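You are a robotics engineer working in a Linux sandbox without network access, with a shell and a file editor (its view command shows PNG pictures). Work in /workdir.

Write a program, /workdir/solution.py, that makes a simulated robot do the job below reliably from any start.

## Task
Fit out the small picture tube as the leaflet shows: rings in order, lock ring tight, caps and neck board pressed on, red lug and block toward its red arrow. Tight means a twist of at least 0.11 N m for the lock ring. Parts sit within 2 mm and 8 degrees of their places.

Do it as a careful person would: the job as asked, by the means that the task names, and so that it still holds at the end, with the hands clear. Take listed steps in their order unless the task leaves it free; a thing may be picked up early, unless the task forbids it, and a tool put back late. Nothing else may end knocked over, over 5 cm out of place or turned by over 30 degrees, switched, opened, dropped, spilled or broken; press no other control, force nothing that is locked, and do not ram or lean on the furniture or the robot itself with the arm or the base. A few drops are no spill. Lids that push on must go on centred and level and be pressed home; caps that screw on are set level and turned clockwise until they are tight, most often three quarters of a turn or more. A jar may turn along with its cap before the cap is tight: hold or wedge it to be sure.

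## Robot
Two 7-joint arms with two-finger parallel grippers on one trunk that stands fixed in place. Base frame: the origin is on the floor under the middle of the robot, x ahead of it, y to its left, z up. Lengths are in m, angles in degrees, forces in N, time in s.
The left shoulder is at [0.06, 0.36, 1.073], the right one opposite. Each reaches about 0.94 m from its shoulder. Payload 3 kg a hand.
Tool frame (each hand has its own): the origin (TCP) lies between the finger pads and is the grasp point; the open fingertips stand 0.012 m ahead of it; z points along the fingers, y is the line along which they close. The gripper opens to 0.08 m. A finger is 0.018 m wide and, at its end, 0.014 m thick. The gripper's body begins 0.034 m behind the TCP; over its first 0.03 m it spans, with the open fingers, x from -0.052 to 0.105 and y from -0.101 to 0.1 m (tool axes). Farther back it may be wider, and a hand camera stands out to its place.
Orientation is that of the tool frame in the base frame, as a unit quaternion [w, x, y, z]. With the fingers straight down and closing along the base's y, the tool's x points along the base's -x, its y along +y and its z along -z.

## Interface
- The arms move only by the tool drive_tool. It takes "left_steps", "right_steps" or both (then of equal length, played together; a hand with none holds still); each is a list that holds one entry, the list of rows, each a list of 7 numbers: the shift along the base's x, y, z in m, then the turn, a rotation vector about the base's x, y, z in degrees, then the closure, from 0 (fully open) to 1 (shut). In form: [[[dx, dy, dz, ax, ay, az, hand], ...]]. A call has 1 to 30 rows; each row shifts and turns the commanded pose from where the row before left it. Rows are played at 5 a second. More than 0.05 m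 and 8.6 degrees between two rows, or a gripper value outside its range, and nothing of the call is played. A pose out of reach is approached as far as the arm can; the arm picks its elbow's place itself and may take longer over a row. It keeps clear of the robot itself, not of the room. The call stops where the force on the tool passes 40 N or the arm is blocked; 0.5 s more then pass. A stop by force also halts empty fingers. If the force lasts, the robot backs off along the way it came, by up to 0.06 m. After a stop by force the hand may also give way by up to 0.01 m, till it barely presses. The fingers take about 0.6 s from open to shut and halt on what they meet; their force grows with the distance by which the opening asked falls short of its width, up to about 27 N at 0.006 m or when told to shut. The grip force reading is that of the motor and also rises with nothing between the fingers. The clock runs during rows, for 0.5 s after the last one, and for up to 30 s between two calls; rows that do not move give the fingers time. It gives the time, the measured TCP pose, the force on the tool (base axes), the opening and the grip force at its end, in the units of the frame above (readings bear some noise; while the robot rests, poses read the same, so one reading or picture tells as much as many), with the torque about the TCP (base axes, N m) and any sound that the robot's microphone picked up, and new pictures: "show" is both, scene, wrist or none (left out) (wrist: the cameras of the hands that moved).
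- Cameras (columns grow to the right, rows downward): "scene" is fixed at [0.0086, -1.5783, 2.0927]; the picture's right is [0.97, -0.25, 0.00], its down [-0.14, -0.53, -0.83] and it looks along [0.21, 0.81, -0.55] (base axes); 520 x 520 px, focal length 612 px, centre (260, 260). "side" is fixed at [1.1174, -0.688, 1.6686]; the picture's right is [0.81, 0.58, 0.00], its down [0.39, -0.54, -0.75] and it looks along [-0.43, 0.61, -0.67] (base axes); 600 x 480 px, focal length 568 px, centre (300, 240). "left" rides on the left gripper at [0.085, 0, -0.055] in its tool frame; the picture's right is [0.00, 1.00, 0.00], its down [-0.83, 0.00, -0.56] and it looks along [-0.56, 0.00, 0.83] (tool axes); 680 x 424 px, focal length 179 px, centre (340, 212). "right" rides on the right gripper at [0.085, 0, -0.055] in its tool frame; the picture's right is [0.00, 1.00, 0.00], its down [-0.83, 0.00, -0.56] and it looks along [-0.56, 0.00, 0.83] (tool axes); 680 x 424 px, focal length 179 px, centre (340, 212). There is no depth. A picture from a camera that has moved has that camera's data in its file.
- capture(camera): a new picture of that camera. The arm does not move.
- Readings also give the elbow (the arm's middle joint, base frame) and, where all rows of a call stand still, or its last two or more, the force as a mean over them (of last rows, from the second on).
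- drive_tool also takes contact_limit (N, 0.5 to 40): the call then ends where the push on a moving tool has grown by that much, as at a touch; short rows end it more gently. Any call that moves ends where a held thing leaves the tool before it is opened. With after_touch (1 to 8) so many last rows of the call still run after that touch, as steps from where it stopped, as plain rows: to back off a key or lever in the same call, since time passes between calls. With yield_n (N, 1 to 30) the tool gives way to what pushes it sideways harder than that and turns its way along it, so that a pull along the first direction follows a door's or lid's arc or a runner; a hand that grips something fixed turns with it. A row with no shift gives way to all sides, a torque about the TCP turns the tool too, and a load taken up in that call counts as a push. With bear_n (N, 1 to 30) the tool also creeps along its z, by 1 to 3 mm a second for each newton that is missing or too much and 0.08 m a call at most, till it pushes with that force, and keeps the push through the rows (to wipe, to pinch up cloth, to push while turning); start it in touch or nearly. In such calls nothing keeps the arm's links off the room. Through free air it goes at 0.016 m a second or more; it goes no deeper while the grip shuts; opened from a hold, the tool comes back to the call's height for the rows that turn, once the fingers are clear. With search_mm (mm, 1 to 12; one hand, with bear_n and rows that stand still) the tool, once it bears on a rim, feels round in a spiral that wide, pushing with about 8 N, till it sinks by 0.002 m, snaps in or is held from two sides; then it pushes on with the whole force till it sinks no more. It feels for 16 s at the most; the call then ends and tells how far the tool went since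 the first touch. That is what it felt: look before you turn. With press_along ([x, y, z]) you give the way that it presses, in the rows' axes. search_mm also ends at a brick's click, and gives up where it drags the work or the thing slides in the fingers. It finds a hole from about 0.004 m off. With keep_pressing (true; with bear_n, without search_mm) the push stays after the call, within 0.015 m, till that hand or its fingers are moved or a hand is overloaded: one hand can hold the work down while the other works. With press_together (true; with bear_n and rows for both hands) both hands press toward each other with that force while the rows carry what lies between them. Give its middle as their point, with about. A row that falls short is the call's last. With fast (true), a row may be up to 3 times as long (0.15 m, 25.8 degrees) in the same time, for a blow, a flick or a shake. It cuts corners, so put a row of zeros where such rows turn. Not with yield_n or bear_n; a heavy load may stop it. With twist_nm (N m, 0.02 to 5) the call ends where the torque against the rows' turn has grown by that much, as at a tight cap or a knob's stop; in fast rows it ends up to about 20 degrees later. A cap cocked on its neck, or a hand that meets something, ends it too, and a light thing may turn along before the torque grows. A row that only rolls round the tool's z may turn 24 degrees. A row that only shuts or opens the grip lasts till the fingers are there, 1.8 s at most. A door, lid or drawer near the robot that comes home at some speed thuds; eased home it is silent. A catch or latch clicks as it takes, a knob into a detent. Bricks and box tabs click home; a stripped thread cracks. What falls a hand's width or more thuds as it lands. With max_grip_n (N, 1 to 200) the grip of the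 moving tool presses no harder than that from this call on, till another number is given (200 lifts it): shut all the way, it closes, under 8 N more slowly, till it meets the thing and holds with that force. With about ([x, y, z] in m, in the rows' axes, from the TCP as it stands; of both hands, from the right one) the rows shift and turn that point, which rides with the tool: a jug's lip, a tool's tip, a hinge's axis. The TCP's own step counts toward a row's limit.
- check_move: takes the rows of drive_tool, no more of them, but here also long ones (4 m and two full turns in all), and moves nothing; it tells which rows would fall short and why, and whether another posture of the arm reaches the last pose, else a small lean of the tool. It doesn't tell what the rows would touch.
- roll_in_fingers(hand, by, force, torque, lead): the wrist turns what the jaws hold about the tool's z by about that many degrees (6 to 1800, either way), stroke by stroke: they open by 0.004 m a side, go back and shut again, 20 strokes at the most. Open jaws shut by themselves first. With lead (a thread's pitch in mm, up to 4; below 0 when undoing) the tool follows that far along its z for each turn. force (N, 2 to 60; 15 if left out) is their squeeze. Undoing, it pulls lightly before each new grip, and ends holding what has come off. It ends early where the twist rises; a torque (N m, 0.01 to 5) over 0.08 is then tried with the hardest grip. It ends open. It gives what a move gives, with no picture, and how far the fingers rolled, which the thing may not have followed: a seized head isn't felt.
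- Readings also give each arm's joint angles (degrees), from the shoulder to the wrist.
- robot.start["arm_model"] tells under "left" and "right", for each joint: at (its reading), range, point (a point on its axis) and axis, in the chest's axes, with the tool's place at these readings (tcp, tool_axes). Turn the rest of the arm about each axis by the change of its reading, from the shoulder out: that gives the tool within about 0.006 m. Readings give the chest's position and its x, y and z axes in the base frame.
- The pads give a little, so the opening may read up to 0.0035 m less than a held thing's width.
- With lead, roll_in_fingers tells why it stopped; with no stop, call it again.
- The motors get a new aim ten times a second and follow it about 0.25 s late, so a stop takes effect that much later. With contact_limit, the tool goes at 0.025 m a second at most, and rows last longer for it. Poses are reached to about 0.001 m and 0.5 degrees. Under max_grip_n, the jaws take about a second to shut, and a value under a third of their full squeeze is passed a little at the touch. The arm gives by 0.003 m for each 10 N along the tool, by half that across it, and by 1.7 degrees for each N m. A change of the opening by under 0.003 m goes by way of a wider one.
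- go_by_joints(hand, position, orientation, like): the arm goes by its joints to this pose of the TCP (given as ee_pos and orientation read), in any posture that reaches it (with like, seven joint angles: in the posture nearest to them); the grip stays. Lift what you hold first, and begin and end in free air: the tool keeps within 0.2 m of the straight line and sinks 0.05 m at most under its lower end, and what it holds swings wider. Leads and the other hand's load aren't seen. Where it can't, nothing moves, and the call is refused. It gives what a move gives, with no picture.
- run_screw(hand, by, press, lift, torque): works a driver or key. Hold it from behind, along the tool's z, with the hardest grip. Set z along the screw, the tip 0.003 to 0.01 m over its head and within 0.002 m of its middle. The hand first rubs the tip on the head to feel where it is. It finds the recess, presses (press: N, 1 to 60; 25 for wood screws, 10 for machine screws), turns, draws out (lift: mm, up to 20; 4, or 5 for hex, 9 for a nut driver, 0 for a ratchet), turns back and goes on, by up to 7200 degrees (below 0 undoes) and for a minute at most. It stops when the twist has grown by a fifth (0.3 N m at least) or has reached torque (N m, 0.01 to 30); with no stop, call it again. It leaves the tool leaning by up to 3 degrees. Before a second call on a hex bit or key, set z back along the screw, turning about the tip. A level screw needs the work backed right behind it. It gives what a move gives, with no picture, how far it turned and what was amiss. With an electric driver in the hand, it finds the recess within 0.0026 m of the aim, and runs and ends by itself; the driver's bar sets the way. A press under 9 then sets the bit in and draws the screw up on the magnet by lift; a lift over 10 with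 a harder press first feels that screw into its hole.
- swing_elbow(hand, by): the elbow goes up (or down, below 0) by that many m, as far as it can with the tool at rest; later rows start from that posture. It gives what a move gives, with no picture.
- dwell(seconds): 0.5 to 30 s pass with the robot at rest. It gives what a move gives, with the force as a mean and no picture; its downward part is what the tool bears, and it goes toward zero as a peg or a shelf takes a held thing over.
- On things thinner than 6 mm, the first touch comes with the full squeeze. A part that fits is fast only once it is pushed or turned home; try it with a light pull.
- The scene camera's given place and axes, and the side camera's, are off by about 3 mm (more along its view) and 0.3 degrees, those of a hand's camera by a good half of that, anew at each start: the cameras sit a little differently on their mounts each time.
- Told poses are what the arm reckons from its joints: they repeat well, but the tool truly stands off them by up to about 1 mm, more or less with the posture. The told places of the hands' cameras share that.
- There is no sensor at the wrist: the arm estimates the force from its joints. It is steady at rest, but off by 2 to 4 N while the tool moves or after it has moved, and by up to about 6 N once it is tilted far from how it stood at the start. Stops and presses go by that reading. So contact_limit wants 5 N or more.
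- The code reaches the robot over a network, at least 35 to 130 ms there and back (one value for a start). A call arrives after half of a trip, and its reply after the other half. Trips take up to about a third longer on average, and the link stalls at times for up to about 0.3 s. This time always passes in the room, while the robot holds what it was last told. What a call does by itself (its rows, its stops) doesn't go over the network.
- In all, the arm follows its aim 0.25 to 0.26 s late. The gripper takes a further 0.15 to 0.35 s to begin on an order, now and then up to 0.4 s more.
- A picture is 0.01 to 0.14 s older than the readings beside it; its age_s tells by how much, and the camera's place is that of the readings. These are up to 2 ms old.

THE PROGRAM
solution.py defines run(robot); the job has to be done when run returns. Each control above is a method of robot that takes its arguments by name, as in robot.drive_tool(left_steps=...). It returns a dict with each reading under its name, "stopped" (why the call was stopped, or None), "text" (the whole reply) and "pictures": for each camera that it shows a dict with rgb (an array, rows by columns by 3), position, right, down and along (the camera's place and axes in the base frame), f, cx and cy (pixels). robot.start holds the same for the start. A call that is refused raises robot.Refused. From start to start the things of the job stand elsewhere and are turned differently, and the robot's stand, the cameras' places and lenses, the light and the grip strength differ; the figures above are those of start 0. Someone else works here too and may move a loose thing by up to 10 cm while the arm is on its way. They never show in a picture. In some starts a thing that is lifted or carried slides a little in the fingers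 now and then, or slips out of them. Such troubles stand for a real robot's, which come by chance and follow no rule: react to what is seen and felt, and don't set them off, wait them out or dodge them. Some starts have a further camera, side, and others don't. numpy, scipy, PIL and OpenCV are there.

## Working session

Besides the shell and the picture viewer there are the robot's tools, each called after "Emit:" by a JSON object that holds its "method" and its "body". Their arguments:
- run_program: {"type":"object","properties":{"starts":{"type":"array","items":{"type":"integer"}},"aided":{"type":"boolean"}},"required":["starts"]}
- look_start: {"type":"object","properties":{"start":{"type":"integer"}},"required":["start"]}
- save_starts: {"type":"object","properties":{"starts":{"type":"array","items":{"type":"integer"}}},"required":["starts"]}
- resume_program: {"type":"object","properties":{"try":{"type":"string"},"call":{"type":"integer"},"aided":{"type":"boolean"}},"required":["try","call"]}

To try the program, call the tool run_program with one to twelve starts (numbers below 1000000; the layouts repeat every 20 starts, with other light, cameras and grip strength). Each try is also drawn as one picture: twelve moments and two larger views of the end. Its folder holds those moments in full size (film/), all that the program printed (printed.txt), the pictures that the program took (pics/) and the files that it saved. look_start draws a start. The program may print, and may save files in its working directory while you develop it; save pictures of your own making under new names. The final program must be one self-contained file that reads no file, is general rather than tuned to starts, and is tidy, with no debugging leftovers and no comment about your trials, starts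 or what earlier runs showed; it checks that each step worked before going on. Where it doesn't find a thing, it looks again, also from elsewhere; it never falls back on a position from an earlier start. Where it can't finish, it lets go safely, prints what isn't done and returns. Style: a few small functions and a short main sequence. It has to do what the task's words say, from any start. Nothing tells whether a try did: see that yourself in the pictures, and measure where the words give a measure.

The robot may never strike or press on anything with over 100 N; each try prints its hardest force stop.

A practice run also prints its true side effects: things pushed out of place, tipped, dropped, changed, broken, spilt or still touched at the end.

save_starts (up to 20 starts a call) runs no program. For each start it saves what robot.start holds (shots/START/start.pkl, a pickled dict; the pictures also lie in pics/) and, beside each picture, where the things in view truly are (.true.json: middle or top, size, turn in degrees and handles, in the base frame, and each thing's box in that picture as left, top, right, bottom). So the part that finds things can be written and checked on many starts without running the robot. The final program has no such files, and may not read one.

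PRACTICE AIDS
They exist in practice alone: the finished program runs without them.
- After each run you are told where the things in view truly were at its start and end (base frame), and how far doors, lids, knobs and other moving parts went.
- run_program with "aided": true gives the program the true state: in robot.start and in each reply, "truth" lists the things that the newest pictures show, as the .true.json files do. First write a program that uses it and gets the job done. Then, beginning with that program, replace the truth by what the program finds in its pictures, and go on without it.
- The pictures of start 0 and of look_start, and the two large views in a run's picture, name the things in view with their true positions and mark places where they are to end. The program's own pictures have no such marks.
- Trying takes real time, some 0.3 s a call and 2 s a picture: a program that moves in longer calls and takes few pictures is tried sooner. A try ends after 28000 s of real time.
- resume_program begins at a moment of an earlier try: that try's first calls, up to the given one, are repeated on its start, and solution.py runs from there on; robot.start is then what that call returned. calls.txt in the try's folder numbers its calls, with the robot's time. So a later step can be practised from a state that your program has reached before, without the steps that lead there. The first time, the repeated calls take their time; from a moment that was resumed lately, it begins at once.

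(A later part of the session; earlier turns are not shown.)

```bash
cd /workdir; cat src/f_job.py
```

```text
# ---------------------------------------------------------------- finding and carrying parts

class Job:
    """The hands, the part that is being carried and what is known of the things on the table."""

    def __init__(self, robot):
        self.hands = [Hand(robot, "left"), Hand(robot, "right")]
        self.tube, self.tray, self.parts, self.surroundings = None, None, [], []
        self.way, self.last_way = None, None
        self.lug, self.troubles, self.chance = 0, 0, np.random.default_rng(0)

    def loose(self, kind):
        return [part for part in self.parts if part.kind == kind and not part.fitted]

    def rings(self, fitted=False):
        return [part for part in self.parts if part.kind in RINGS and part.fitted == fitted]

    def things(self, without=None):
        """What the hands have to keep clear of."""
        left_out = [without, *self.rings(fitted=True)]
        return [thing for thing in self.parts + self.surroundings if thing not in left_out]

    def pegs(self):
        return [thing for thing in self.surroundings if thing.kind == "peg"]

    def other(self, hand):
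        return self.hands[hand is self.hands[0]]

    def on_tube(self, height, place=(0, 0, 0)):
        return np.array([*placed(place, self.tube.pose)[0, :2], height, self.tube.pose[3], 0])

    def move_tube(self, pose):
        for part in self.parts:
            if part.fitted:
                part.pose = combined(pose, seen_from(self.tube.pose, part.pose))
        self.tube.pose = pose


class Thing:
    """Something on the table."""

    def __init__(self, kind, pose=(0, 0, 0, 0, 0)):
        self.kind, self.pose, self.fitted, self.disturbed = kind, np.array(pose, float), False, False


def with_camera_at(place, yaw, pitch):
    pose = np.array([0, 0, 0, yaw, pitch], float)
    return moved(pose, place - on_tool(CAMERA, pose)[0])


def overlook(job, place, hand=None):
    """A view straight down on the place, from above everything."""
    hand = hand or min(job.hands, key=lambda hand: np.linalg.norm(hand.shoulder[:2] - place[:2]))
    job.other(hand).park()
    hand.closure = 0
    hand.travel(with_camera_at((*place[:2], 1.32), heading(place[:2] - hand.shoulder[:2]) + 180 + 20 * hand.side, -34))
    return hand.look()


def find(job, parts, near, radius):
    """Gives the parts their rough poses; what isn't near the expected place is looked for all over the table."""
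    lookouts = [(near[:2] + shift, near[:2], radius) for shift in ((-0.04, 0), (-0.12, 0.1), (-0.12, -0.1))]
    lookouts += [(place, place + (0.1, 0), 0.25) for place in lattice((0.5, 0.68), (0.15, -0.15, 0.45))]
    missing = list(parts)
    for place, middle, reach in lookouts:
        view = overlook(job, place)
        for part in list(missing):
            pose = spot_part(view, part.kind, middle, reach, [other for other in job.parts if other not in missing])
            if pose is not None:
                part.pose = pose
                missing.remove(part)
        if not missing:
            return
    raise Trouble("not found: " + ", ".join(part.kind for part in missing))


def measure_tube(job):
    """Takes the tube's exact pose from right above its neck, and gives that view."""
    probe = Thing("tube", job.tube.pose)
    for _ in range(3):
        view, rough = overlook(job, probe.pose), probe.pose
        pose, _ = search(colour_score([view], LOOKS["tube"][0]), rough, (0.024, 0.024, 0, 12, 0), (0.004, 0.004, 1, 4, 1))
        probe.pose, score = search(edge_score([view], EDGES["tube"]), pose, (0.006, 0.006, 0, 6, 0), (0.001, 0.001, 1, 1, 1))
        debug_fit("tube", "tube", probe.pose, score)  #dbg
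        if score < 0.2:
            probe.pose = spot_part(view, "tube", rough, 0.15, [])
            if probe.pose is None:
                break
            probe.pose[3] = rough[3] + wrap(probe.pose[3] - rough[3], 180)
        elif np.linalg.norm((probe.pose - rough)[:2]) < 0.012:
            job.move_tube(probe.pose)
            return view
    raise Trouble("the tube's pose is unclear")


def find_tube(job):
    """The red arrow tells the tube's two sides apart."""
    job.tube = Thing("tube")
    job.parts = [job.tube]
    find(job, [job.tube], np.array([0.68, 0.15]), 0.3)
    view = measure_tube(job)
    job.tube.pose, score = max((best_yaw([view], ARROW, moved(job.tube.pose, yaw=turn), 0) for turn in HALF_TURN),
                               key=lambda fit: fit[1])
    log("arrow", score)  #dbg
    if score < 0.1:
        raise Trouble("the red arrow isn't to be seen")


def survey(job):
    """Finds the tube and all the parts; beyond them the hands keep away, for unknown things stand there."""
    find_tube(job)
    for kinds, side in ((RING_ORDER + ["cap"] * 4, -0.28), (["yoke", "coil", "board"], 0.3)):
        job.parts += map(Thing, kinds)
        find(job, job.parts[-len(kinds):], job.tube.pose[:2] + (0, side), 0.3)
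    rings = np.array([ring.pose for ring in job.rings()])
    rows = [wrap(heading(one - other), 90) for one, other in itertools.combinations(rings, 2) if apart(one, other) < 0.08]
    job.tray = Thing("tray", (*np.median(rings[:, :2], 0), BOARD - 0.005, np.median(rows), 0))
    right = min(rings[:, 1].min() - 0.19, *(cap.pose[1] - 0.035 for cap in job.loose("cap")))
    job.surroundings = [Thing("table", (0, 0, TABLE - 0.005, 0, 0)), job.tray, *(Thing("peg", ring) for ring in rings),
                        Thing("clutter", (0, right, TABLE, 0, 0)), Thing("leaflet", (rings[:, 0].max() + 0.1, 0, TABLE, 0, 0))]
    log("tray", job.tray.pose)  #dbg


def approach(job, hand, pose):
    """Takes the empty hand to the pose: straight if that is near and clear, else over the top."""
    change = hand.unwound(pose) - hand.aim
    crowd = crowding(*arm_balls(hand, between(hand.aim, hand.aim + change, 0.02, 5), 0.08), job.things())
    near = np.linalg.norm(change[:2]) < 0.2 and abs(change[3]) < 100
    (hand.go if near and crowd.max() < max(crowd[0], crowd[-1]) + 0.1 else hand.travel)(pose)


def look_from(job, way, places):
    """A view of the way's part from the easiest of the places."""
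    hand, grasp = way.hand, grasp_pose(way)
    job.other(hand).park()
    hand.closure = 0
    poses = np.array([with_camera_at(place, grasp[3] + turn, pitch) for place in places
                      for turn in range(-180, 180, 30) for pitch in (-18, -36)])
    sight, down = way.part.pose[:3] - on_tool(CAMERA, poses)[:, 0], on_tool(CAMERA_DOWN, poses)[:, 0] - poses[:, :3]
    hidden = (unit(sight) * down).sum(1) > 0.3
    cost = effort(job, hand, poses, 0.08) + 20 * hidden + abs(hand.roll(poses) - hand.roll(grasp)) / 200
    approach(job, hand, poses[cost.argmin()])
    return hand.look()


def grasp_pose(way):
    return combined(stance(way.part, way.turn), way.hold)


def on_peg(ring):
    return abs(ring.pose[2] - RING_REST) < 0.005 and not ring.pose[4]


def face_mouth(job, way):
    """Turns a lying cap's yaw toward its mouth, the darker of its two ends."""
    cap, ends = way.part, []
    for turn in HALF_TURN:
        pose = moved(level(cap.pose), yaw=turn)
        view = look_from(job, way, placed(lattice([0.1], (-0.03, 0.03), [0.17]), pose))
        ends.append(shade(view, pose, (0.0085, 0, 0.010), (0, 0, 0.016)))
    log("mouth", ends)  #dbg
    cap.pose[3] += 180 * (ends[1] < ends[0])


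def inspect_ring(job, way, views, score):
    """Completes a ring's pose: one that may be off its peg is looked at from all round, and the tabs nearby are found."""
    ring = way.part
    ring.disturbed |= score < 0.3 or not on_peg(ring) or min(apart(peg.pose, ring.pose) for peg in job.pegs()) > 0.008
    if ring.disturbed:
        views = [look_from(job, way, [place]) for place in circle(0.06, ring.pose[2] + 0.15, 3, *ring.pose[:2])]
        ring.pose, score = fit_stray(views, ring.kind, ring.pose)
    if on_peg(ring):
        ring.pose[2] = RING_REST
    for other in job.rings() if ring.disturbed else [ring]:
        if other.kind in HUES and not other.pose[4] and apart(other.pose, ring.pose) < 0.07:
            other.pose, _ = best_yaw(views, [(other.kind, TABS, TABS[:, [1, 0, 2]])], other.pose, 90)
    return score


VIEWPOINTS = {"coil": circle(0.05, 0.3, 6), "yoke": circle(0.05, 0.25, 6), "cap": lattice((-0.03, 0.03), (-0.08, 0.08), [0.17])}


def examine(job, way):
    """Looks at the part from above and from just over the grasp, and tells whether it is there."""
    hand, part, grasp = way.hand, way.part, grasp_pose(way)
    places = placed(VIEWPOINTS.get(part.kind, circle(0.05, 0.19, 6)), np.r_[part.pose[:3], grasp[3], 0])
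    views = [look_from(job, way, places)]
    rough = spot_part(views[0], part.kind, part.pose, 0.025, [other for other in job.parts if other is not part])
    if rough is None:
        return False
    approach(job, hand, moved(grasp, up=0.04))
    views.append(hand.look())
    yaw = rough[3] if part.kind in ("coil", "board") else part.pose[3]
    part.pose, score = refine(views, part.kind, np.array([*rough[:3], yaw, 0]))
    if part.kind in RINGS:
        score = inspect_ring(job, way, views, score)
    return score > (0.35 if part.kind == "cap" else 0.2)


def lies_as_before(part, before):
    """Writes the part's pose in the form that is nearest to the earlier one, and tells whether the two agree."""
    is_round = part.kind in ("cap", "grey", "black") and part.pose[4] in (0, 180)
    turn = wrap(part.pose[3] - before[3], 1 if is_round else 360 if part.kind in ("yoke", "board") else 180)
    leaning = part.kind in RINGS and part.pose[4] != 0
    if leaning:
        part.pose[4] *= np.cos(np.radians(part.pose[3] - before[3] - turn))
    part.pose[3] = before[3] + turn
    return np.all(abs(part.pose - before) < (0.015, 0.015, 0.005 if part.kind in RINGS else 0.009, 30 if leaning else 15, 10))


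def settle_on_way(job, choose):
    """The way that choose gives, once its part has been seen to lie as that way assumes."""
    for _ in range(6):
        way = choose()
        part, before = way.part, way.part.pose
        log("way", part.kind, way.grip, way.hand.name, "%.1f" % way.cost, grasp_pose(way), combined(way.target, way.hold))  #dbg
        if way.cost > MOST_EFFORT:
            find(job, [part], part.pose, 0.13)
            raise Trouble("no hand gets at the part safely")
        if not examine(job, way):
            find(job, [part], part.pose, 0.13)
        elif lies_as_before(part, before):
            return way
        elif part.kind == "cap" and part.pose[4] == 90:
            face_mouth(job, way)
    raise Trouble("the part doesn't stay where it was seen")


def take(job, choose):
    """Picks a part up, in the way that choose gives."""
    way = settle_on_way(job, choose)
    hand, grasp = way.hand, grasp_pose(way)
    hand.closure = 1 - (way.width + FINGER_ROOM) / 0.08
    hand.settle(moved(grasp, up=0.028))
    way.part.disturbed = True
    if hand.feel(grasp) and hand.feel(grasp) and hand.pose[2] > grasp[2] + 0.005:
        raise Trouble("the fingers came down on something")
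    hand.grip(0, force=6 if way.grip and way.part.kind in RINGS else 200)
    job.way = job.last_way = way
    log("took", hand.pose - hand.unwound(grasp), hand.read("finger_gap"))  #dbg
    check_grip(way)
    hand.drive(between(hand.aim, moved(hand.aim, up=0.025), 0.01))
    return way


def check_grip(way):
    if not min(way.width - 0.006, 0.036) < way.hand.read("finger_gap") < way.width + 0.003:
        raise Trouble("the part isn't in the fingers as it should be")


def carry(way, pose):
    """Takes the held part over the top, till the tool is at the pose."""
    way.hand.travel(pose, way.hold[2] + 0.012)
    check_grip(way)


def release(job, fitted=True):
    """Opens the fingers round the carried part, which stays at its target, and lifts them off it."""
    way, job.way = job.way, None
    way.hand.grip(way.width + FINGER_ROOM)
    way.part.pose, way.part.fitted = way.target, fitted
    way.hand.go(moved(way.hand.aim, up=0.025))


def set_down(job, pose):
    """Sets the carried part down loose, with the tool at the pose."""
    way = job.way
    if apart(way.hand.aim, pose) > 0.04 or abs(wrap(way.hand.aim[3] - pose[3])) > 20:
        carry(way, moved(pose, up=0.025))
    way.hand.settle(moved(pose, up=0.025))
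    if way.hand.feel(pose):
        way.hand.feel(pose)
    release(job, fitted=False)


def let_go(job):
    """Sets a part that is still in the fingers back where it came from, and frees both hands."""
    way = job.way
    if way and way.hand.holds():
        way.target = way.part.pose
        set_down(job, grasp_pose(way))
    job.way = None
    for hand in job.hands:
        hand.grip(min(hand.read("finger_gap") + FINGER_ROOM, 0.08))
        hand.park()


def start_afresh(job):
    """Frees the hands, and sees where the tube is and where a part that has left the fingers lies."""
    way = job.way
    for ring in job.rings():
        ring.disturbed |= any(apart(hand.pose, ring.pose) < 0.15 for hand in job.hands)
    lost_at = way.hand.pose if way and not way.hand.holds() else None
    if lost_at is not None and way.part.kind in RINGS and apart(lost_at, job.tube.pose) < 0.012:
        release(job)
        lost_at = None
    let_go(job)
    if job.surroundings:
        measure_tube(job)
    if lost_at is not None:
        find(job, [way.part], lost_at, 0.15)
```

```bash
cd /workdir; cat src/g_steps.py src/h_main.py; cat mk.sh; cat dev/debug.py
```

```text
# ---------------------------------------------------------------- the steps

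def sight_neck(job, view):
    """Corrects the tube's place by where the view shows the top of its neck and, once it is on, the yoke's rim."""
    cues, edges = (NECK_TOP_CUES, NECK_RIM) if job.loose("yoke") else (YOKE_RIM_CUES, NECK_RIM + YOKE_RIM)
    pose, match = search(colour_score([view], cues), job.tube.pose, (0.01, 0.01, 0, 0, 0), (0.002, 0.002, 1, 1, 1))
    pose, score = search(edge_score([view], edges), pose, (0.002, 0.002, 0, 0, 0), (0.001, 0.001, 1, 1, 1))
    debug_fit("neck %s %.2f" % ((pose - job.tube.pose)[:2], match), "tube", pose, score)  #dbg
    if match + score < 0.55:
        raise Trouble("the neck isn't where it was")
    job.move_tube(pose)


def look_past(way, target, distance):
    """A view with the held part that far short of the target, so that the camera sees past it."""
    hand, pose = way.hand, backed(combined(target, way.hold), distance)
    if np.linalg.norm((pose - hand.aim)[:2]) > distance + 0.015:
        carry(way, pose)
    hand.go(np.r_[hand.aim[:2], pose[2:]], pose)
    return hand.look()


def snap_on(way, rise, force):
    """Lowers the held part from that far over its target, presses it home, and tells whether it snapped."""
    hand, seat = way.hand, combined(way.target, way.hold)
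    hand.settle(moved(seat, up=rise))
    hand.feel(seat, 5)
    log("down", hand.pose - hand.unwound(seat), hand.read("ft_force"))  #dbg
    snapped = "snap" in hand.reply["text"] or hand.press(force)
    log("pressed", snapped, hand.pose - hand.unwound(seat), hand.read("ft_force"))  #dbg
    return snapped


def sight_coil(way):
    """Corrects the hold by how the coil hangs in the fingers."""
    edges = [(inner - way.hold[:3], outer - way.hold[:3]) for inner, outer in EDGES["coil"]]
    score, tool = edge_score([way.hand.look()], edges), way.hand.pose
    handle, best = search(score, level(tool), (0.004, 0.004, 0.004, 1, 10), (0.001, 0.001, 0.001, 1, 0.5))
    log("coil in hand", handle - tool, "%.2f" % best)  #dbg
    if best < 0.15:
        raise Trouble("the coil hangs askew")
    way.hold = seen_from(np.r_[placed(-way.hold[:3], handle)[0], handle[3:]], tool)


def hardest_post(job):
    return max(min(effort(job, hand, combined(all_round(job.on_tube(CAP_SEAT, post), 7.5), hold), 0.028).min()
                   for hand in job.hands for _, hold in GRIPS["cap"][0]) for post in POSTS)


def draw_nearer(job, way):
    """Slides the tube a little toward the robot, by the seated coil's handle, if that brings a far post within reach."""
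    way.part.pose, way.part.fitted = way.target, True
    there, shift, before = job.tube.pose, -0.035 * turned(way.target)[:, 0], hardest_post(job)
    if before < 3 or shift[0] > -0.025:
        return
    job.move_tube(moved(there, shift))
    loose = np.array([part.pose[:3] for part in job.parts if not part.fitted and part is not job.tube])
    log("nearer", before, hardest_post(job), crowding(loose, 0.01, [job.tube]))  #dbg
    if hardest_post(job) + crowding(loose, 0.01, [job.tube]) < before - 2:
        way.target = way.part.pose
        way.hand.drive(between(way.hand.aim, moved(way.hand.aim, shift), 0.004))
    else:
        job.move_tube(there)


def fit_coil(job):
    way = take(job, lambda: plan(job, job.loose("coil")[0], all_round(job.on_tube(COIL_SEAT), 180)))
    carry(way, moved(combined(way.target, way.hold), up=0.05))
    sight_coil(way)
    seat = combined(way.target, way.hold)
    way.hand.settle(moved(seat, up=0.026))
    if not way.hand.lower(seat[2] - 0.001, 0.005):
        raise Trouble("the coil doesn't go over the pins")
    log("coil down", way.hand.pose - way.hand.unwound(seat), way.hand.read("ft_force"))  #dbg
    debug_coil(way)  #dbg
    draw_nearer(job, way)
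    release(job)
    score = edge_score([measure_tube(job)], EDGES["coil"])
    pose, best = search(score, way.part.pose, (0.004, 0.004, 0.01, 1, 4), (0.002, 0.002, 0.002, 1, 1))
    log("coil seated", pose - way.part.pose, best)  #dbg


def sight_pin(view, target):
    """The target pose, moved onto the pin that the view shows in the coil's eyelet."""
    pose, score = search(edge_score([view], [rim(0.009, -0.0005), rim(0.003, PIN_TOP - CAP_SEAT, n=12)]),
                         target, (0.005, 0.005, 0, 0, 0), (0.001, 0.001, 1, 1, 1))
    log("pin", (pose - target)[:2], "%.2f" % score)  #dbg
    if score < 0.12:
        raise Trouble("the post isn't where it was")
    return pose


def clear_places(job, cap):
    """Poses where a cap can be set down on the bare strip of the rings' tray."""
    places = [np.r_[place[:2], BOARD, 0, 0] for place in placed(lattice((-0.07, -0.01, 0.05), [-0.13], [0]), job.tray.pose)]
    return [place for place in places if all(apart(place, part.pose) > 0.035 for part in job.parts if part is not cap)]


def easiest_places(job, cap, hands, holds):
    """The poses that the holds get at most easily, on the clear places or else where the cap is, and their cost."""
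    poses = np.vstack([all_round(place) for place in [level(cap.pose), *clear_places(job, cap)]])
    costs = np.min([effort(job, hand, combined(poses, hold), 0.028, cap) for hand in hands for hold in holds], 0)
    costs[:len(ALL_ROUND)] += 3
    return poses[costs < costs.min() + 0.2], costs.min()


def plan_lying(job, cap):
    """A way to stand a cap up or, if that is hard as it lies, to lay it so that it is easy."""
    way = plan(job, cap, level(cap.pose)[None], "cap to tip")
    poses, cost = easiest_places(job, cap, job.hands, [hold for _, hold in GRIPS["cap to tip"][0]])
    return plan(job, cap, poses, "cap to move") if way.cost > 2 * cost + 1.5 else way


def next_cap(job):
    """The next move of a cap: one that lies is stood up, and one that no hand can take to a post goes onto a peg."""
    caps = job.loose("cap")
    for cap in caps:
        if cap.pose[4]:
            return plan_lying(job, cap)
    posts = [job.on_tube(CAP_SEAT, post) for post in POSTS]
    posts = [post for post in posts if all(np.linalg.norm((post - part.pose)[:3]) > 0.03 for part in job.parts)]
    ways = [[plan(job, cap, all_round(post, 7.5)) for post in posts] for cap in caps]
    pairings = [[row[k] for row, k in zip(ways, order)] for order in itertools.permutations(range(len(posts)))]
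    way = easiest(min(pairings, key=lambda pairs: sum(way.cost for way in pairs)))
    if way.cost > 6 and way.part.pose[2] < PEG_TOP:
        middle = min(job.pegs(), key=lambda peg: max(apart(peg.pose, hand.shoulder) for hand in job.hands))
        return plan(job, way.part, all_round(np.r_[middle.pose[:2], PEG_TOP, 0, 0]))
    return way


def stand_up(job, way):
    """Tips the held cap most of the way upright and lets it go; it settles on its mouth."""
    hold = hold_at(0.0125, 20 if way.hold[4] < 0 else -45, inset=TIPS)
    poses, _ = easiest_places(job, way.part, [way.hand], [hold])
    way.target = min(poses, key=lambda pose: abs(way.hand.roll(combined(pose, hold)) - way.hand.roll(way.hand.aim)))
    carry(way, moved(combined(way.target, hold), up=0.025))
    set_down(job, combined(way.target, hold))


def fit_cap(job):
    for _ in range(10):
        way = take(job, lambda: next_cap(job))
        if way.grip == "cap to tip":
            stand_up(job, way)
        elif way.target[2] != CAP_SEAT:
            set_down(job, combined(way.target, way.hold))
        else:
            for _ in range(2):
                way.target = sight_pin(look_past(way, moved(way.target, up=0.035), PEEK), way.target)
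                if snap_on(way, 0.018, 24):
                    return release(job)
            break
    raise Trouble("the cap didn't snap on")


def fit_yoke(job):
    way = take(job, lambda: plan(job, job.loose("yoke")[0], job.on_tube(YOKE_SEAT)[None], lead_in=(0.065, OVER_NECK - YOKE_SEAT)))
    sight_neck(job, look_past(way, job.on_tube(OVER_NECK), 0.065))
    way.target = job.on_tube(YOKE_SEAT)
    way.hand.settle(combined(job.on_tube(OVER_NECK), way.hold))
    if not way.hand.lower(YOKE_SEAT + way.hold[2] - 0.001, 0.005):
        raise Trouble("the yoke doesn't go down the neck")
    log("yoke down", way.hand.pose - way.hand.unwound(combined(way.target, way.hold)), way.hand.read("ft_force"))  #dbg
    release(job)


def ways_for_ring(job, ring, height):
    """Ways to bring a ring to the neck or, if it is off its peg, back onto a free one first."""
    if on_peg(ring):
        return [plan(job, ring, all_round(job.on_tube(height)), lead_in=(0, OVER_NECK - height))]
    free = [peg.pose for peg in job.pegs() if all(apart(other.pose, peg.pose) > 0.03 for other in job.rings() if other is not ring)]
    peg = min(free, key=lambda peg: apart(peg, ring.pose), default=None)
    if peg is None:
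        raise Trouble("no peg is free")
    return [plan(job, ring, all_round(peg), grip) for grip in ("stray ring", "stray ring by its tabs")]


def take_ring(job, colour, height):
    for _ in range(4):
        way = take(job, lambda: easiest([way for ring in job.loose(colour) for way in ways_for_ring(job, ring, height)]))
        if not way.grip:
            min(job.pegs(), key=lambda peg: apart(peg.pose, way.part.pose)).pose[:2] = way.part.pose[:2]
            return way
        set_down(job, combined(way.target, way.hold))
    raise Trouble("the ring doesn't go back onto its peg")


def thread_on(job, colour, height):
    """Picks a ring up and lets it go round the neck and the yoke's sleeve, at the height."""
    way = take_ring(job, colour, height)
    hand, over = way.hand, np.r_[way.target[:2], OVER_NECK, way.target[3:]]
    view = look_past(way, over, 0)
    ring, score = search(edge_score([view], EDGES[colour]), moved(over, (hand.pose - combined(over, way.hold))[:3]),
                         (0.003, 0.002, 0, 0, 0), (0.001, 0.001, 1, 1, 1))
    log("ring in hand", (seen_from(ring, hand.pose) - way.hold)[:3], "%.2f" % score)  #dbg
    way.hold = np.r_[seen_from(ring, hand.pose)[:2], way.hold[2:]]
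    sight_neck(job, view)
    way.target[:2] = job.tube.pose[:2]
    hand.settle(combined(np.r_[way.target[:2], over[2:]], way.hold))
    if not hand.lower(height + way.hold[2], SLEEVE_TOP - 0.003 - height):
        raise Trouble("the ring doesn't go onto the sleeve")
    log("ring down", hand.pose - hand.unwound(combined(way.target, way.hold)), hand.read("ft_force"))  #dbg
    release(job)


def tamp(job, way, seat):
    """Feels with the fingertips how far over its seat a ring on the neck lies."""
    hand, pose = way.hand, combined(np.r_[job.tube.pose[:2], seat, way.target[3:]], way.hold)
    pose[2] = seat + thickness(way.part.kind) + 0.015
    if apart(hand.aim, pose) > 0.02:
        hand.closure = 0
        hand.travel(moved(pose, up=0.045))
        hand.settle(moved(pose, up=0.045))
    hand.grip(0.034)
    hand.feel(moved(pose, up=-0.002), 6, 0.003)
    log("tamped", hand.pose[2] - pose[2], hand.read("ft_force"))  #dbg
    return hand.pose[2] - pose[2]


def ease_down(way, caught_at, height):
    """Takes hold of a ring that is caught on the sleeve, and lowers it to the height."""
    hand = way.hand
    hand.go(moved(hand.aim, up=0.005))
    hand.grip(0.07)
    hand.feel(np.r_[hand.aim[:2], caught_at + way.hold[2], hand.aim[3:]])
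    if hand.holds():
        hand.lower(height + way.hold[2], 0.002)
    hand.grip(0.07)
    hand.go(moved(hand.aim, up=0.025))


def fit_ring(job, place):
    """Puts on the ring that has that place in the order, and makes sure that it lies on the stack."""
    colour = RING_ORDER[place]
    seat = LOCK_REST if colour == "black" else COLLAR_TOP + place * thickness(colour)
    height = np.clip(seat + 0.009, 1.103, LOCK_REST)
    if len(job.rings(fitted=True)) == place:
        thread_on(job, colour, height)
    for _ in range(3):
        excess = tamp(job, job.last_way, seat)
        if excess < 0.005:
            return
        ease_down(job.last_way, seat + excess, height)
    raise Trouble("the ring is stuck on the sleeve")


def sight_lug(job):
    """Finds how far the yoke's lug is turned; it is looked at from its own side, where the arrow lies apart from it."""
    for turn in (0, -70, 70, -140, 140):
        guess = moved(job.on_tube(YOKE_SEAT), yaw=job.lug + turn)
        pose, score = best_yaw([overlook(job, placed((0, -0.11, 0), guess)[0])], LUG, guess, 39)
        debug_fit("lug", "yoke", pose, score)  #dbg
        if score > 0.2:
            job.lug = wrap(pose[3] - job.tube.pose[3])
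            return
    raise Trouble("the lug isn't to be seen")


def reach_lock_ring(job, way):
    """Brings the open hand down round the lock ring."""
    way.target[:2] = job.tube.pose[:2]
    pose = combined(way.target, way.hold)
    way.hand.closure = 1 - 0.055 / 0.08
    way.hand.travel(moved(pose, up=0.06))
    way.hand.settle(moved(pose, up=0.02))
    if way.hand.feel(pose, 8) and way.hand.pose[2] > pose[2] + 0.003:
        raise Trouble("the fingers don't get round the lock ring")


def orbit(way, turn):
    """Turns the hand about the neck."""
    start, way.target = way.target, moved(way.target, yaw=turn)
    if way.hand.drive(combined(between(start, way.target), way.hold)):
        raise Trouble("the hand met something")


def tighten(job):
    """One hand turns the lock ring, which slips in its light grip once tight; the other stops the lug and feels the twist."""
    measure_tube(job)
    sight_lug(job)
    sight_neck(job, overlook(job, job.tube.pose, plan_tightening(job).hand))
    way = plan_tightening(job)
    hand, helper = way.hand, job.other(way.hand)
    log("tightening", hand.name, "%.1f" % way.cost, combined(way.target, way.hold), way.sweep, way.stop, way.swing)  #dbg
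    hand.park()
    helper.closure = 1
    clear = moved(way.stop, -0.025 * turned(level(way.stop))[:, 0], 0.01)
    helper.travel(clear)
    helper.settle(clear)
    helper.feel(way.stop)
    log("stop", helper.pose - helper.unwound(way.stop), helper.read("ft_force"))  #dbg
    reach_lock_ring(job, way)
    for stroke in range(2000 // way.sweep):
        hand.grip(0, force=20 if stroke * way.sweep < 1400 else 200)
        orbit(way, -way.sweep)
        loaded = helper.force()
        log("   ", hand.read("ft_force"), hand.read("finger_gap"), debug_truth(hand, "lock", "yoke", "tube"))  #dbg
        hand.grip(0.055)
        twist = (loaded - helper.force()) @ turned(way.stop)[:, 1] * LUG_RADIUS
        log("stroke", "%.2f" % twist)  #dbg
        if twist > 0.2:
            break
        orbit(way, way.sweep)
    hand.park()
    helper.go(clear)
    job.lug -= way.swing
    if twist <= 0.2:
        raise Trouble("the lock ring doesn't get tight")


def align_lug(job):
    """Turns the yoke, by its tight lock ring, till the lug points to the arrow."""
    for _ in range(5):
        measure_tube(job)
        sight_lug(job)
        if abs(job.lug) < 3:
            return
        way, turn = plan_tightening(job), -job.lug
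        strokes = int(abs(turn) // way.sweep) + 1
        way.target = moved(way.target, yaw=-way.sweep / 2 - turn / strokes / 2)
        sight_neck(job, overlook(job, job.tube.pose, way.hand))
        reach_lock_ring(job, way)
        for stroke in range(strokes):
            if stroke:
                orbit(way, -turn / strokes)
            way.hand.grip(0)
            orbit(way, turn / strokes)
            way.hand.grip(0.055)
            job.lug += turn / strokes
    raise Trouble("the lug doesn't stay toward the arrow")


def fit_board(job):
    way = take(job, lambda: plan(job, job.loose("board")[0], job.on_tube(NECK_TOP)[None], lead_in=(0.03, 0.03)))
    for _ in range(3):
        sight_neck(job, look_past(way, job.on_tube(NECK_TOP + 0.05), 0.055))
        way.target = job.on_tube(NECK_TOP - 0.014)
        if snap_on(way, 0.022, 25):
            return release(job)
    raise Trouble("the neck board didn't snap on")


# ---------------------------------------------------------------- the job

STEPS = [("finding the parts", survey), ("the coil", fit_coil), *[("a cap", fit_cap)] * 4, ("the yoke", fit_yoke),
         *[(f"a {colour} ring", partial(fit_ring, place=place)) for place, colour in enumerate(RING_ORDER)],
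         ("tightening the lock ring", tighten), ("turning the lug to the arrow", align_lug), ("the neck board", fit_board)]


def attempt(job, name, step):
    """Does a step, starting afresh after trouble, and tells whether it got done."""
    for job.troubles in range(5):
        log("=====", name); DBG.tag = name  #dbg
        try:
            if job.troubles:
                start_afresh(job)
            step(job)
            return True
        except Trouble as trouble:
            print(f"Trouble with {name}: {trouble}.")
            log("TROUBLE", name, trouble)  #dbg
    return False


def run(robot):
    job = Job(robot)
    DBG.job = job  #dbg
    to_do = list(itertools.dropwhile(lambda step: attempt(job, *step), STEPS))
    try:
        let_go(job)
    except Trouble as trouble:
        print(f"The hands may not be clear: {trouble}.")
    print("Not done: " + ", ".join(name for name, _ in to_do) + "." if to_do else "All done.")
#!/bin/bash
# mk.sh dev [extra.py] : development build;  mk.sh : final build
cd /workdir
if [ -z "$1" ]; then cat src/*.py | grep -v '#dbg' > solution.py
else shift; cat src/*.py dev/debug.py "$@" > solution.py; fi
python3 -m py_compile solution.py && wc -l solution.py


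import pickle, time, os
np.set_printoptions(precision=4, suppress=True, linewidth=200)
DBG = SimpleNamespace(truth=[], looks=[], tag="", t0=time.time(), clock=0, calls=0, joints=[])
SKIP = ('clock', 'left_', 'right_', 'chest', 'left joints', 'right joints', 'stops so far')
LOG = open("log.txt", "w")
def log(*a):
    print("[%d %.0f]" % (DBG.calls, DBG.clock), *a, file=LOG, flush=True)
def debug_look(hand, r):
    DBG.calls += 1
    DBG.truth = r.get("truth") or []
    DBG.looks.append(dict(call=DBG.calls, hand=hand.name, tag=DBG.tag, pose=hand.pose, gap=hand.read("finger_gap"), place=hand.at(hand.camera),
                          own=[hand.at(c) for c in in_view(hand.read("finger_gap"))], truth=DBG.truth))
    way = DBG.job.way
    ts = [t for t in DBG.truth if way and way.hand is hand and NAMES[way.part.kind] in t["name"]]
    if ts:
        t = min(ts, key=lambda t: np.linalg.norm(hand.pose[:3] - t["centre"]))
        pose = hand.pose * (1, 1, 1, 1, 0) - (0, 0, 0, way.hold[3], 0)
        log("inhand", ((t["centre"] - pose[:3]) @ turned(pose) + way.hold[:3]) * 1000, "tilt", t["tilt"], "yaw %.0f" % wrap(t["yaw"] - pose[3], 180), hand.read("finger_gap"))
    pickle.dump(DBG.looks, open("looks.pkl", "wb")); pickle.dump(DBG.joints, open("joints.pkl", "wb"))
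def debug_reply(hand, control, arguments):
    r = hand.reply
    DBG.clock = r["clock"]; DBG.calls += 1
    DBG.joints.append((DBG.calls, hand.name, hand.pose, hand.read("joint angles"), hand.read("elbow")))
    ex = [x.replace("the force on the tool changed by as much as was asked", "touch").split("; the commanded")[0][:200] for x in r["text"].split("\n") if not x.startswith(SKIP)]
    if control == "go_by_joints": ex.append("BY JOINTS %s -> %s" % (DBG.joints[-2][3], DBG.joints[-1][3]))
    if ex and control != "dwell": log("  >>", hand.name[0], "|".join(ex), hand.pose, hand.read("ft_force"))
NAMES = {"tube": "tube", "coil": "coil", "yoke": "yoke", "board": "neck", "cap": "cap", "grey": "spacer", "black": "lock", "purple": "magnet", "green": "magnet", "blue": "magnet"}
def debug_fit(how, kind, pose, score):
    ts = [t for t in DBG.truth if NAMES[kind] in t["name"]]
    e = ""
    if ts:
        t = min(ts, key=lambda t: np.linalg.norm(pose[:2] - t["centre"][:2]))
        e = "err %s yaw %.0f z %.3f tilt %s" % (((pose[:2] - t["centre"][:2]) * 1000).round(1), wrap(pose[3] - t["yaw"], 180), t["centre"][2], t["tilt"])
    log(how, kind, pose, "%.2f" % score, e)
def debug_fits(fits):
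    log("   fits", ["%.3f/%d:%.2f" % (p[2], p[4], s) for p, s in fits])
def debug_truth(hand, *names):
    if "truth" not in hand.robot.start: return ""
    hand.look()
    return [(t["centre"], t["yaw"]) for n in names for t in DBG.truth if n in t["name"]]
def debug_coil(way):
    hold = way.hold
    try: sight_coil(way)
    except Trouble as t: log("(would be trouble)", t)
    way.hold = hold
```

```bash
cd /workdir; cat tmp/lg.sh; ls runs | tail -8; for s in 27 33 36; do echo "== $s"; grep -E "coil in hand|coil seated|coil down|would be|tamped|stroke|TROUBLE|neck \[|pressed|down \[|lug yoke" runs/022_start$s/log.txt | cut -c1-150 | grep -vE "ring down" | awk '{print}' | head -90; done
```

```text
#!/bin/bash
# lg.sh RUN START [grep -v pattern]
grep -v -E "${3:-spot|fits}" /workdir/runs/$(printf %03d $1)_start$2/log.txt | sed -E 's/ +/ /g; s/\[ /[/g; s/ \]/]/g; s/ \| true z//; s/(-?)0\.0+e\+00/0/g' | cut -c1-${W:-170}
021_start18
021_start4
022_start20
022_start21
022_start27
022_start33
022_start36
022_start37
== 27
[50 78] coil in hand [  0.0008  -0.0003  -0.0007   0.2188 -18.12  ] 0.22
[55 91] coil down [ 0.0004  0.0007  0.0001 -0.1671  0.4451] [-0.6 -1.2  0.2]
[57 92] coil in hand [ -0.0007   0.0002   0.0003   0.375  -17.3093] 0.17
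[64 106] coil seated [ 0.0004 -0.0002 -0.0003 -0.6562 -0.0938] 0.2009026
[131 228] down [ 0.0008  0.0003  0.0113 -0.2735 -0.0711] [-0.9  0.5  0.7]
[132 230] pressed True [-0.0011 -0.0009  0.0002  0.0244 -0.6015] [0.4 0.  4. ]
[235 409] down [-0.0001 -0.      0.001   0.0102 -0.0256] [-0.2  0.1  2.8]
[236 415] pressed True [-0.002  -0.0002 -0.0001  0.3697 -0.6827] [0.2 0.7 2.5]
[263 460] down [-0.0002  0.0001  0.0111  0.2878 -0.1569] [-2.5 -2.8 -1.7]
[264 463] pressed True [-0.0018 -0.0009  0.0001  0.2564 -1.3003] [-2.6 -1.6 -2. ]
[326 560] down [-0.0002  0.0004  0.0121  0.0966  0.059 ] [0.  0.3 3.5]
[327 566] pressed True [0.005  0.0001 0.0002 0.1268 0.7374] [-4.5 -3.   5. ]
[357 612] neck [-0.001   0.0004] 0.77 tube [  0.6856   0.2529   0.9    174.3125   0.    ] 0.52 err [ 0.6 -0.1] yaw 0 z 1.031 tilt 0
[360 630] yoke down [-0.0009 -0.     -0.0003 -0.0616  0.0438] [-1.3  0.8  4.9]
[381 658] neck [-0.0004 -0.0005] 0.65 tube [  0.6852   0.2525   0.9    174.3125   0.    ] 0.42 err [ 0.2 -0.5] yaw 0 z 1.031 tilt 0
[389 672] tamped 0.00010000000000021103 [0.1 1.  2.7]
[408 695] neck [-0.0003 -0.0001] 0.64 tube [  0.6848   0.2523   0.9    174.3125   0.    ] 0.45 err [-0.2 -0.7] yaw 0 z 1.031 tilt 0
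[416 708] tamped 2.220446049250313e-16 [0.7 0.1 5.2]
[436 734] neck [0.0008 0.0001] 0.69 tube [  0.6856   0.2525   0.9    174.3125   0.    ] 0.46 err [ 0.6 -0.5] yaw 0 z 1.031 tilt 0
[444 747] tamped -9.999999999976694e-05 [-1.2  0.7  5.7]
[464 772] neck [ 0.     -0.0001] 0.62 tube [  0.6856   0.2524   0.9    174.3125   0.    ] 0.45 err [ 0.6 -0.6] yaw 0 z 1.031 tilt 0
[470 784] tamped -0.0003999999999997339 [ 0.6 -0.6  6.5]
[489 808] neck [0.0004 0.0006] 0.67 tube [  0.686    0.253    0.9    174.3125   0.    ] 0.46 err [ 1. -0.] yaw 0 z 1.031 tilt 0
[495 819] tamped -0.0005999999999999339 [-1.7  0.   3.6]
[515 843] neck [-0.0008 -0.0001] 0.68 tube [  0.6852   0.2529   0.9    174.3125   0.    ] 0.49 err [ 0.2 -0.1] yaw 0 z 1.031 tilt 0
[522 855] tamped -0.0002999999999997449 [-0.5 -0.2  3. ]
[542 880] neck [ 0.0003 -0.0005] 0.67 tube [  0.6856   0.2524   0.9    174.3125   0.    ] 0.45 err [ 0.6 -0.6] yaw 0 z 1.031 tilt 0
[550 893] tamped -0.00039999999999995595 [-0.9 -2.3  4.2]
[569 916] neck [ 0.0001 -0.    ] 0.63 tube [  0.6857   0.2524   0.9    174.3125   0.    ] 0.46 err [ 0.7 -0.6] yaw 0 z 1.031 tilt 0
[577 928] tamped -0.0007999999999996898 [-1.6 -0.1  6. ]
[597 953] neck [-0.0002  0.0003] 0.61 tube [  0.6855   0.2527   0.9    174.3125   0.    ] 0.42 err [ 0.5 -0.3] yaw 0 z 1.031 tilt 0
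[603 963] tamped -0.00029999999999996696 [-1.6 -0.7  4.3]
[613 972] lug yoke [  0.6857   0.2525   1.022  173.2812   0.    ] 0.96 err [-0.3 -5.5] yaw -1 z 1.069 tilt 0
[618 980] neck [0.0002 0.0001] 0.91 tube [  0.6859   0.2527   0.9    173.8438   0.    ] 0.57 err [ 0.9 -0.3] yaw -0 z 1.031 tilt 0
[640 1022] stroke -0.01
[648 1037] stroke -0.02
[656 1053] stroke 0.03
[664 1068] stroke 0.01
[672 1084] stroke 0.00
[680 1100] stroke -0.01
[688 1115] stroke -0.02
[696 1131] stroke 0.00
[704 1147] stroke -0.02
[712 1162] stroke 0.01
[720 1178] stroke 0.02
[728 1193] stroke 0.01
[736 1209] stroke 0.00
[744 1224] stroke -0.01
[752 1240] stroke -0.00
[760 1256] stroke 0.11
[768 1273] stroke 0.03
[776 1290] stroke -0.01
[784 1307] stroke 0.58
[801 1332] lug yoke [ 0.6876  0.2527  1.022  27.5625  0.    ] 0.96 err [-1.4  4.7] yaw 2 z 1.069 tilt 0
[806 1341] neck [0.0003 0.0001] 0.88 tube [  0.6879   0.2528   0.9    174.125    0.    ] 0.56 err [ 0.9 -0.2] yaw 0 z 1.031 tilt 0
[834 1384] lug yoke [  0.688    0.2527   1.022  173.7812   0.    ] 0.98 err [-0.  -5.3] yaw -0 z 1.069 tilt 0
[864 1428] neck [0.0002 0.0002] 0.70 tube [  0.6882   0.2528   0.9    173.7812   0.    ] 0.60 err [ 1.2 -0.2] yaw -0 z 1.031 tilt 0
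[868 1432] down [-0.0007 -0.0001  0.0151 -0.4283  0.1712] [ 1.  -1.2  0.3]
[869 1435] pressed True [-0.0012 -0.0002  0.0046 -0.4318  0.3433] [-0.3 -2.1  3.6]
== 33
[53 74] coil in hand [ 0.0001 -0.0005 -0.0002 -0.125  -9.2649] 0.26
[57 79] coil down [ 0.      0.0004 -0.0005 -0.1403  0.0667] [-1.2  0.   1.4]
[59 80] coil in hand [-0.0004  0.     -0.0001 -0.1875 -9.2739] 0.22
[66 93] coil seated [ 0.0001  0.0003 -0.001  -0.0625  0.25  ] 0.23721075
[89 140] down [-0.0002 -0.0008  0.0013 -0.2179  0.0407] [-0.3  0.4 -0.7]
[90 143] pressed True [-0.0004 -0.0009  0.0001 -0.247  -0.0171] [-3.4 -0.7  1.7]
[192 304] down [ 0.      0.0002  0.0093 -0.0578 -0.0546] [-1.6  1.4  0.5]
[193 310] pressed True [-0.0004  0.0009 -0.0005 -0.0763 -0.6478] [-1.8  1.7  2.1]
[235 374] down [-0.     -0.0001  0.0099  0.132   0.2362] [-0.3  1.7  0.5]
[236 378] pressed True [-0.001   0.0005 -0.001   0.1963  0.9112] [ 1.2 -0.9  0.1]
[266 417] TROUBLE a cap the fingers came down on something
[292 455] TROUBLE a cap the fingers came down on something
[317 492] TROUBLE a cap the fingers came down on something
[342 525] TROUBLE a cap the fingers came down on something
[477 714] down [-0.0005 -0.0005  0.0086  0.0006 -0.0517] [0.5 1.3 1.3]
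[478 717] pressed True [-0.0004 -0.0004 -0.0014  0.1325 -0.7451] [-0.9  2.2  0.9]
[507 754] neck [-0.0005  0.0003] 0.88 tube [  0.5713   0.1648   0.9    -86.875    0.    ] 0.58 err [-0.7 -0.2] yaw 0 z 1.031 tilt 0
[512 764] yoke down [-0.0003  0.0004  0.0001 -0.6028 -0.3743] [ 1.8  0.  -2.7]
[538 805] neck [0.0012 0.0003] 0.61 tube [  0.5725   0.1651   0.9    -86.875    0.    ] 0.35 err [0.5 0.1] yaw 0 z 1.031 tilt 0
[546 818] tamped 0.00010000000000021103 [-0.6  1.9  5.6]
[565 847] neck [-0.0018 -0.0009] 0.56 tube [  0.5708   0.1642   0.9    -86.875    0.    ] 0.36 err [-1.2 -0.8] yaw 0 z 1.031 tilt 0
[573 862] tamped 0.00010000000000021103 [-0.1  2.6  3.7]
[595 893] neck [0.001  0.0004] 0.74 tube [  0.5718   0.1646   0.9    -86.875    0.    ] 0.47 err [-0.2 -0.4] yaw 0 z 1.031 tilt 0
[603 905] tamped -0.0006999999999999229 [2.5 2.4 2.7]
[623 927] neck [ 0.0005 -0.0003] 0.69 tube [  0.5723   0.1643   0.9    -86.875    0.    ] 0.49 err [ 0.3 -0.7] yaw 0 z 1.031 tilt 0
[631 939] tamped -0.0005999999999997119 [-0.1  2.1  0.1]
[654 969] neck [-0.0016 -0.0001] 0.64 tube [  0.5707   0.1643   0.9    -86.875    0.    ] 0.36 err [-1.3 -0.8] yaw 0 z 1.031 tilt 0
[663 990] tamped -0.00019999999999997797 [-0.6  2.4  3.5]
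[686 1020] neck [ 0.0011 -0.0003] 0.72 tube [  0.5717   0.164    0.9    -86.875    0.    ] 0.51 err [ 0.7 -0. ] yaw 0 z 1.031 tilt 0
[692 1030] tamped -0.0010999999999996568 [0.8 2.9 3.7]
[712 1056] neck [-0.0002  0.0001] 0.62 tube [  0.5715   0.164    0.9    -86.875    0.    ] 0.50 err [0.5 0. ] yaw 0 z 1.031 tilt 0
[720 1068] tamped -0.0010999999999998789 [0.3 1.7 4.4]
[739 1090] neck [-0.0005 -0.0001] 0.63 tube [  0.571   0.164   0.9   -86.875   0.   ] 0.46 err [-0. -0.] yaw 0 z 1.031 tilt 0
[746 1100] tamped -0.0010999999999998789 [1.7 4.  1. ]
[769 1130] neck [0.0001 0.0005] 0.58 tube [  0.5711   0.1644   0.9    -86.875    0.    ] 0.35 err [0.1 0.4] yaw 0 z 1.031 tilt 0
[777 1142] tamped -0.00019999999999997797 [-0.6  2.2  7.4]
[790 1159] lug yoke [  0.5713   0.1641   1.022  -88.3438   0.    ] 0.97 err [5.3 0.1] yaw 1 z 1.069 tilt 0
[798 1177] neck [0.0002 0.0003] 0.81 tube [  0.5714   0.1645   0.9    -87.4062   0.    ] 0.43 err [0.4 0.5] yaw -0 z 1.031 tilt 0
[821 1217] stroke 0.07
[829 1232] stroke 0.02
[837 1246] stroke -0.06
[845 1262] stroke 0.03
[853 1276] stroke 0.04
[861 1291] stroke -0.01
[869 1306] stroke 0.04
[877 1321] stroke 0.04
[885 1335] stroke -0.01
[893 1350] stroke -0.02
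[901 1365] stroke 0.01
[909 1380] stroke -0.04
[917 1394] stroke 0.04
[925 1409] stroke 0.05
[933 1424] stroke 0.25
[947 1444] lug yoke [   0.5708    0.1642    1.022  -164.875     0.    ] 0.98 err [ 1.8 -4.8] yaw 1 z 1.069 tilt 0
[956 1462] neck [0.     0.0007] 0.81 tube [  0.5708   0.1648   0.9    -87.2812   0.    ] 0.43 err [-0.2  0.8] yaw -0 z 1.031 tilt 0
[979 1496] lug yoke [  0.5708   0.1642   1.022  -88.4375   0.    ] 0.98 err [4.8 0.2] yaw -0 z 1.069 tilt 0
[999 1522] neck [-0.0007 -0.0008] 0.73 tube [  0.5701   0.1634   0.9    -87.0312   0.    ] 0.63 err [-0.9 -0.6] yaw -0 z 1.031 tilt 0
[1002 1526] down [ 0.0003  0.0004  0.0049 -0.6772 -0.4582] [-0.6  0.1 -3.9]
[1003 1533] pressed True [ 0.0026  0.0011  0.0001 -0.4499 -0.3562] [-1.8 -0.5 -1.2]
== 36
[46 71] coil in hand [-0.0008 -0.0003  0.0002  0.3125 -9.3569] 0.31
[49 81] coil down [-0.0018 -0.0014  0.0002 -0.1505 -0.1436] [ 1.   0.  -1.1]
[51 82] coil in hand [  0.0008   0.      -0.0001   0.0938 -10.08  ] 0.24
[58 95] coil seated [ 0.0004  0.0001 -0.0005 -0.75    0.0625] 0.24745099
[85 143] down [-0.0004  0.0005  0.0105 -0.1049  0.1198] [-1.7 -1.3  1.4]
[86 146] pressed True [-0.0017 -0.0004  0.0003 -0.6085 -0.6072] [-1.   0.1  0.4]
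[111 188] down [-0.0003 -0.0001  0.01    0.0895  0.1897] [ 0.3 -0.2 -0.2]
[112 190] pressed True [-0.0005 -0.0014 -0.0008  0.2126 -1.16  ] [-0.1 -1.3  1.9]
[138 228] down [ 0.0001 -0.0001  0.0103 -0.5151 -0.1032] [-0.9 -0.4 -0.8]
[139 234] pressed True [ 0.0011  0.0009  0.0006 -0.0003 -1.9013] [ 0.3  0.4 -1.7]
[237 373] down [ 0.0001 -0.      0.0098 -0.1292  0.4029] [ 0.2  0.7 -2.5]
[238 382] pressed True [-0.0011  0.0003 -0.0007  0.1385 -0.4989] [-2.8  0.4  1.9]
[266 416] neck [0.0014 0.0004] 0.75 tube [  0.7666   0.1302   0.9    -81.9375   0.    ] 0.54 err [0.6 0.2] yaw 0 z 1.031 tilt 0
[269 429] yoke down [ 0.001  -0.0007  0.0006  0.0606 -0.0253] [ 3.6 -0.3 -2.7]
[291 455] neck [ 0.0011 -0.0005] 0.63 tube [  0.7677   0.1297   0.9    -81.9375   0.    ] 0.52 err [ 0.7 -0.3] yaw 0 z 1.031 tilt 0
[299 468] tamped -0.00019999999999975593 [ 2.  -0.1  1.5]
[322 501] neck [-0.0014  0.0009] 0.58 tube [  0.7663   0.1306   0.9    -81.9375   0.    ] 0.43 err [-0.7  0.6] yaw 0 z 1.031 tilt 0
[330 514] tamped -0.0005999999999997119 [-1.6  1.4 -0.8]
[351 547] neck [ 0.0017 -0.0006] 0.70 tube [  0.7679   0.1301   0.9    -81.9375   0.    ] 0.48 err [0.9 0.1] yaw 0 z 1.031 tilt 0
[359 559] tamped -0.00039999999999995595 [ 1.8 -0.2  0.3]
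[378 582] neck [-0.0002 -0.0006] 0.69 tube [  0.7678   0.1295   0.9    -81.9375   0.    ] 0.43 err [ 0.8 -0.5] yaw 0 z 1.031 tilt 0
[384 593] tamped -0.0004999999999997229 [1.6 1.8 1.1]
[404 619] neck [0.0002 0.0004] 0.68 tube [  0.7679   0.1299   0.9    -81.9375   0.    ] 0.47 err [ 0.9 -0.1] yaw 0 z 1.031 tilt 0
[411 631] tamped -0.0006999999999999229 [ 2.5 -0.9  1.7]
[434 661] neck [-0.0012  0.001 ] 0.58 tube [  0.7667   0.1309   0.9    -81.9375   0.    ] 0.44 err [-0.3  0.9] yaw 0 z 1.031 tilt 0
[440 672] tamped -0.0007999999999996898 [-0.3  1.1  4. ]
[463 707] neck [ 0.0009 -0.001 ] 0.61 tube [  0.7676   0.13     0.9    -81.9375   0.    ] 0.48 err [ 0.6 -0. ] yaw 0 z 1.031 tilt 0
[469 718] tamped -0.0006999999999999229 [ 3.3 -0.7  2.7]
[482 731] TROUBLE a blue ring the fingers came down on something
[521 780] neck [-0.0002  0.0001] 0.59 tube [  0.7673   0.1299   0.9    -81.6562   0.    ] 0.45 err [ 0.3 -0.1] yaw 0 z 1.031 tilt 0
[529 792] tamped -0.0006999999999997009 [ 2.9 -1.1  1.7]
[552 824] neck [-0.0012  0.0012] 0.58 tube [  0.766    0.1311   0.9    -81.6562   0.    ] 0.39 err [-1.   1.1] yaw 0 z 1.031 tilt 0
[560 835] tamped -0.0004999999999999449 [0.9 1.3 1.7]
[573 852] lug yoke [  0.7673   0.13     1.022  -80.125    0.    ] 0.97 err [5.3 1. ] yaw 2 z 1.069 tilt 0
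[578 861] neck [ 0.0002 -0.0002] 0.86 tube [  0.7675   0.1298   0.9    -82.       0.    ] 0.57 err [ 0.5 -0.2] yaw 0 z 1.031 tilt 0
[602 906] stroke 0.02
[610 922] stroke -0.01
[618 938] stroke -0.01
[626 954] stroke -0.00
[634 970] stroke -0.03
[642 985] stroke -0.01
[650 1001] stroke 0.03
[658 1016] stroke -0.02
[666 1032] stroke -0.00
[674 1049] stroke 0.02
[682 1065] stroke -0.07
[690 1081] stroke -0.00
[698 1097] stroke -0.01
[706 1113] stroke 0.02
[714 1129] stroke 0.17
[722 1146] stroke -0.02
[730 1163] stroke 0.06
[738 1180] stroke 0.19
[746 1197] stroke 0.16
[754 1214] stroke 0.18
[762 1231] stroke 0.23
[779 1258] lug yoke [   0.7721    0.126     1.022  -338.9062    0.    ] 0.96 err [-0.9  5. ] yaw 1 z 1.069 tilt 0
[784 1266] neck [0.0002 0.0004] 0.86 tube [  0.7723   0.1264   0.9    -84.7812   0.    ] 0.56 err [0.3 0.4] yaw 0 z 1.031 tilt 0
[810 1308] lug yoke [  0.7723   0.1264   1.022  -84.4375   0.    ] 0.97 err [5.3 0.4] yaw 2 z 1.069 tilt 0
[828 1331] neck [-0.0003  0.    ] 0.86 tube [  0.772    0.1264   0.9    -84.7188   0.    ] 0.57 err [-0.   0.4] yaw 0 z 1.031 tilt 0
[832 1335] down [ 0.      0.0007  0.0105 -0.1441 -0.0519] [ 3.6 -2.5 -0.4]
[833 1338] pressed True [ 0.0007 -0.0004 -0.0006 -0.0577 -0.532 ] [-1.3 -1.9  0.9]
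```

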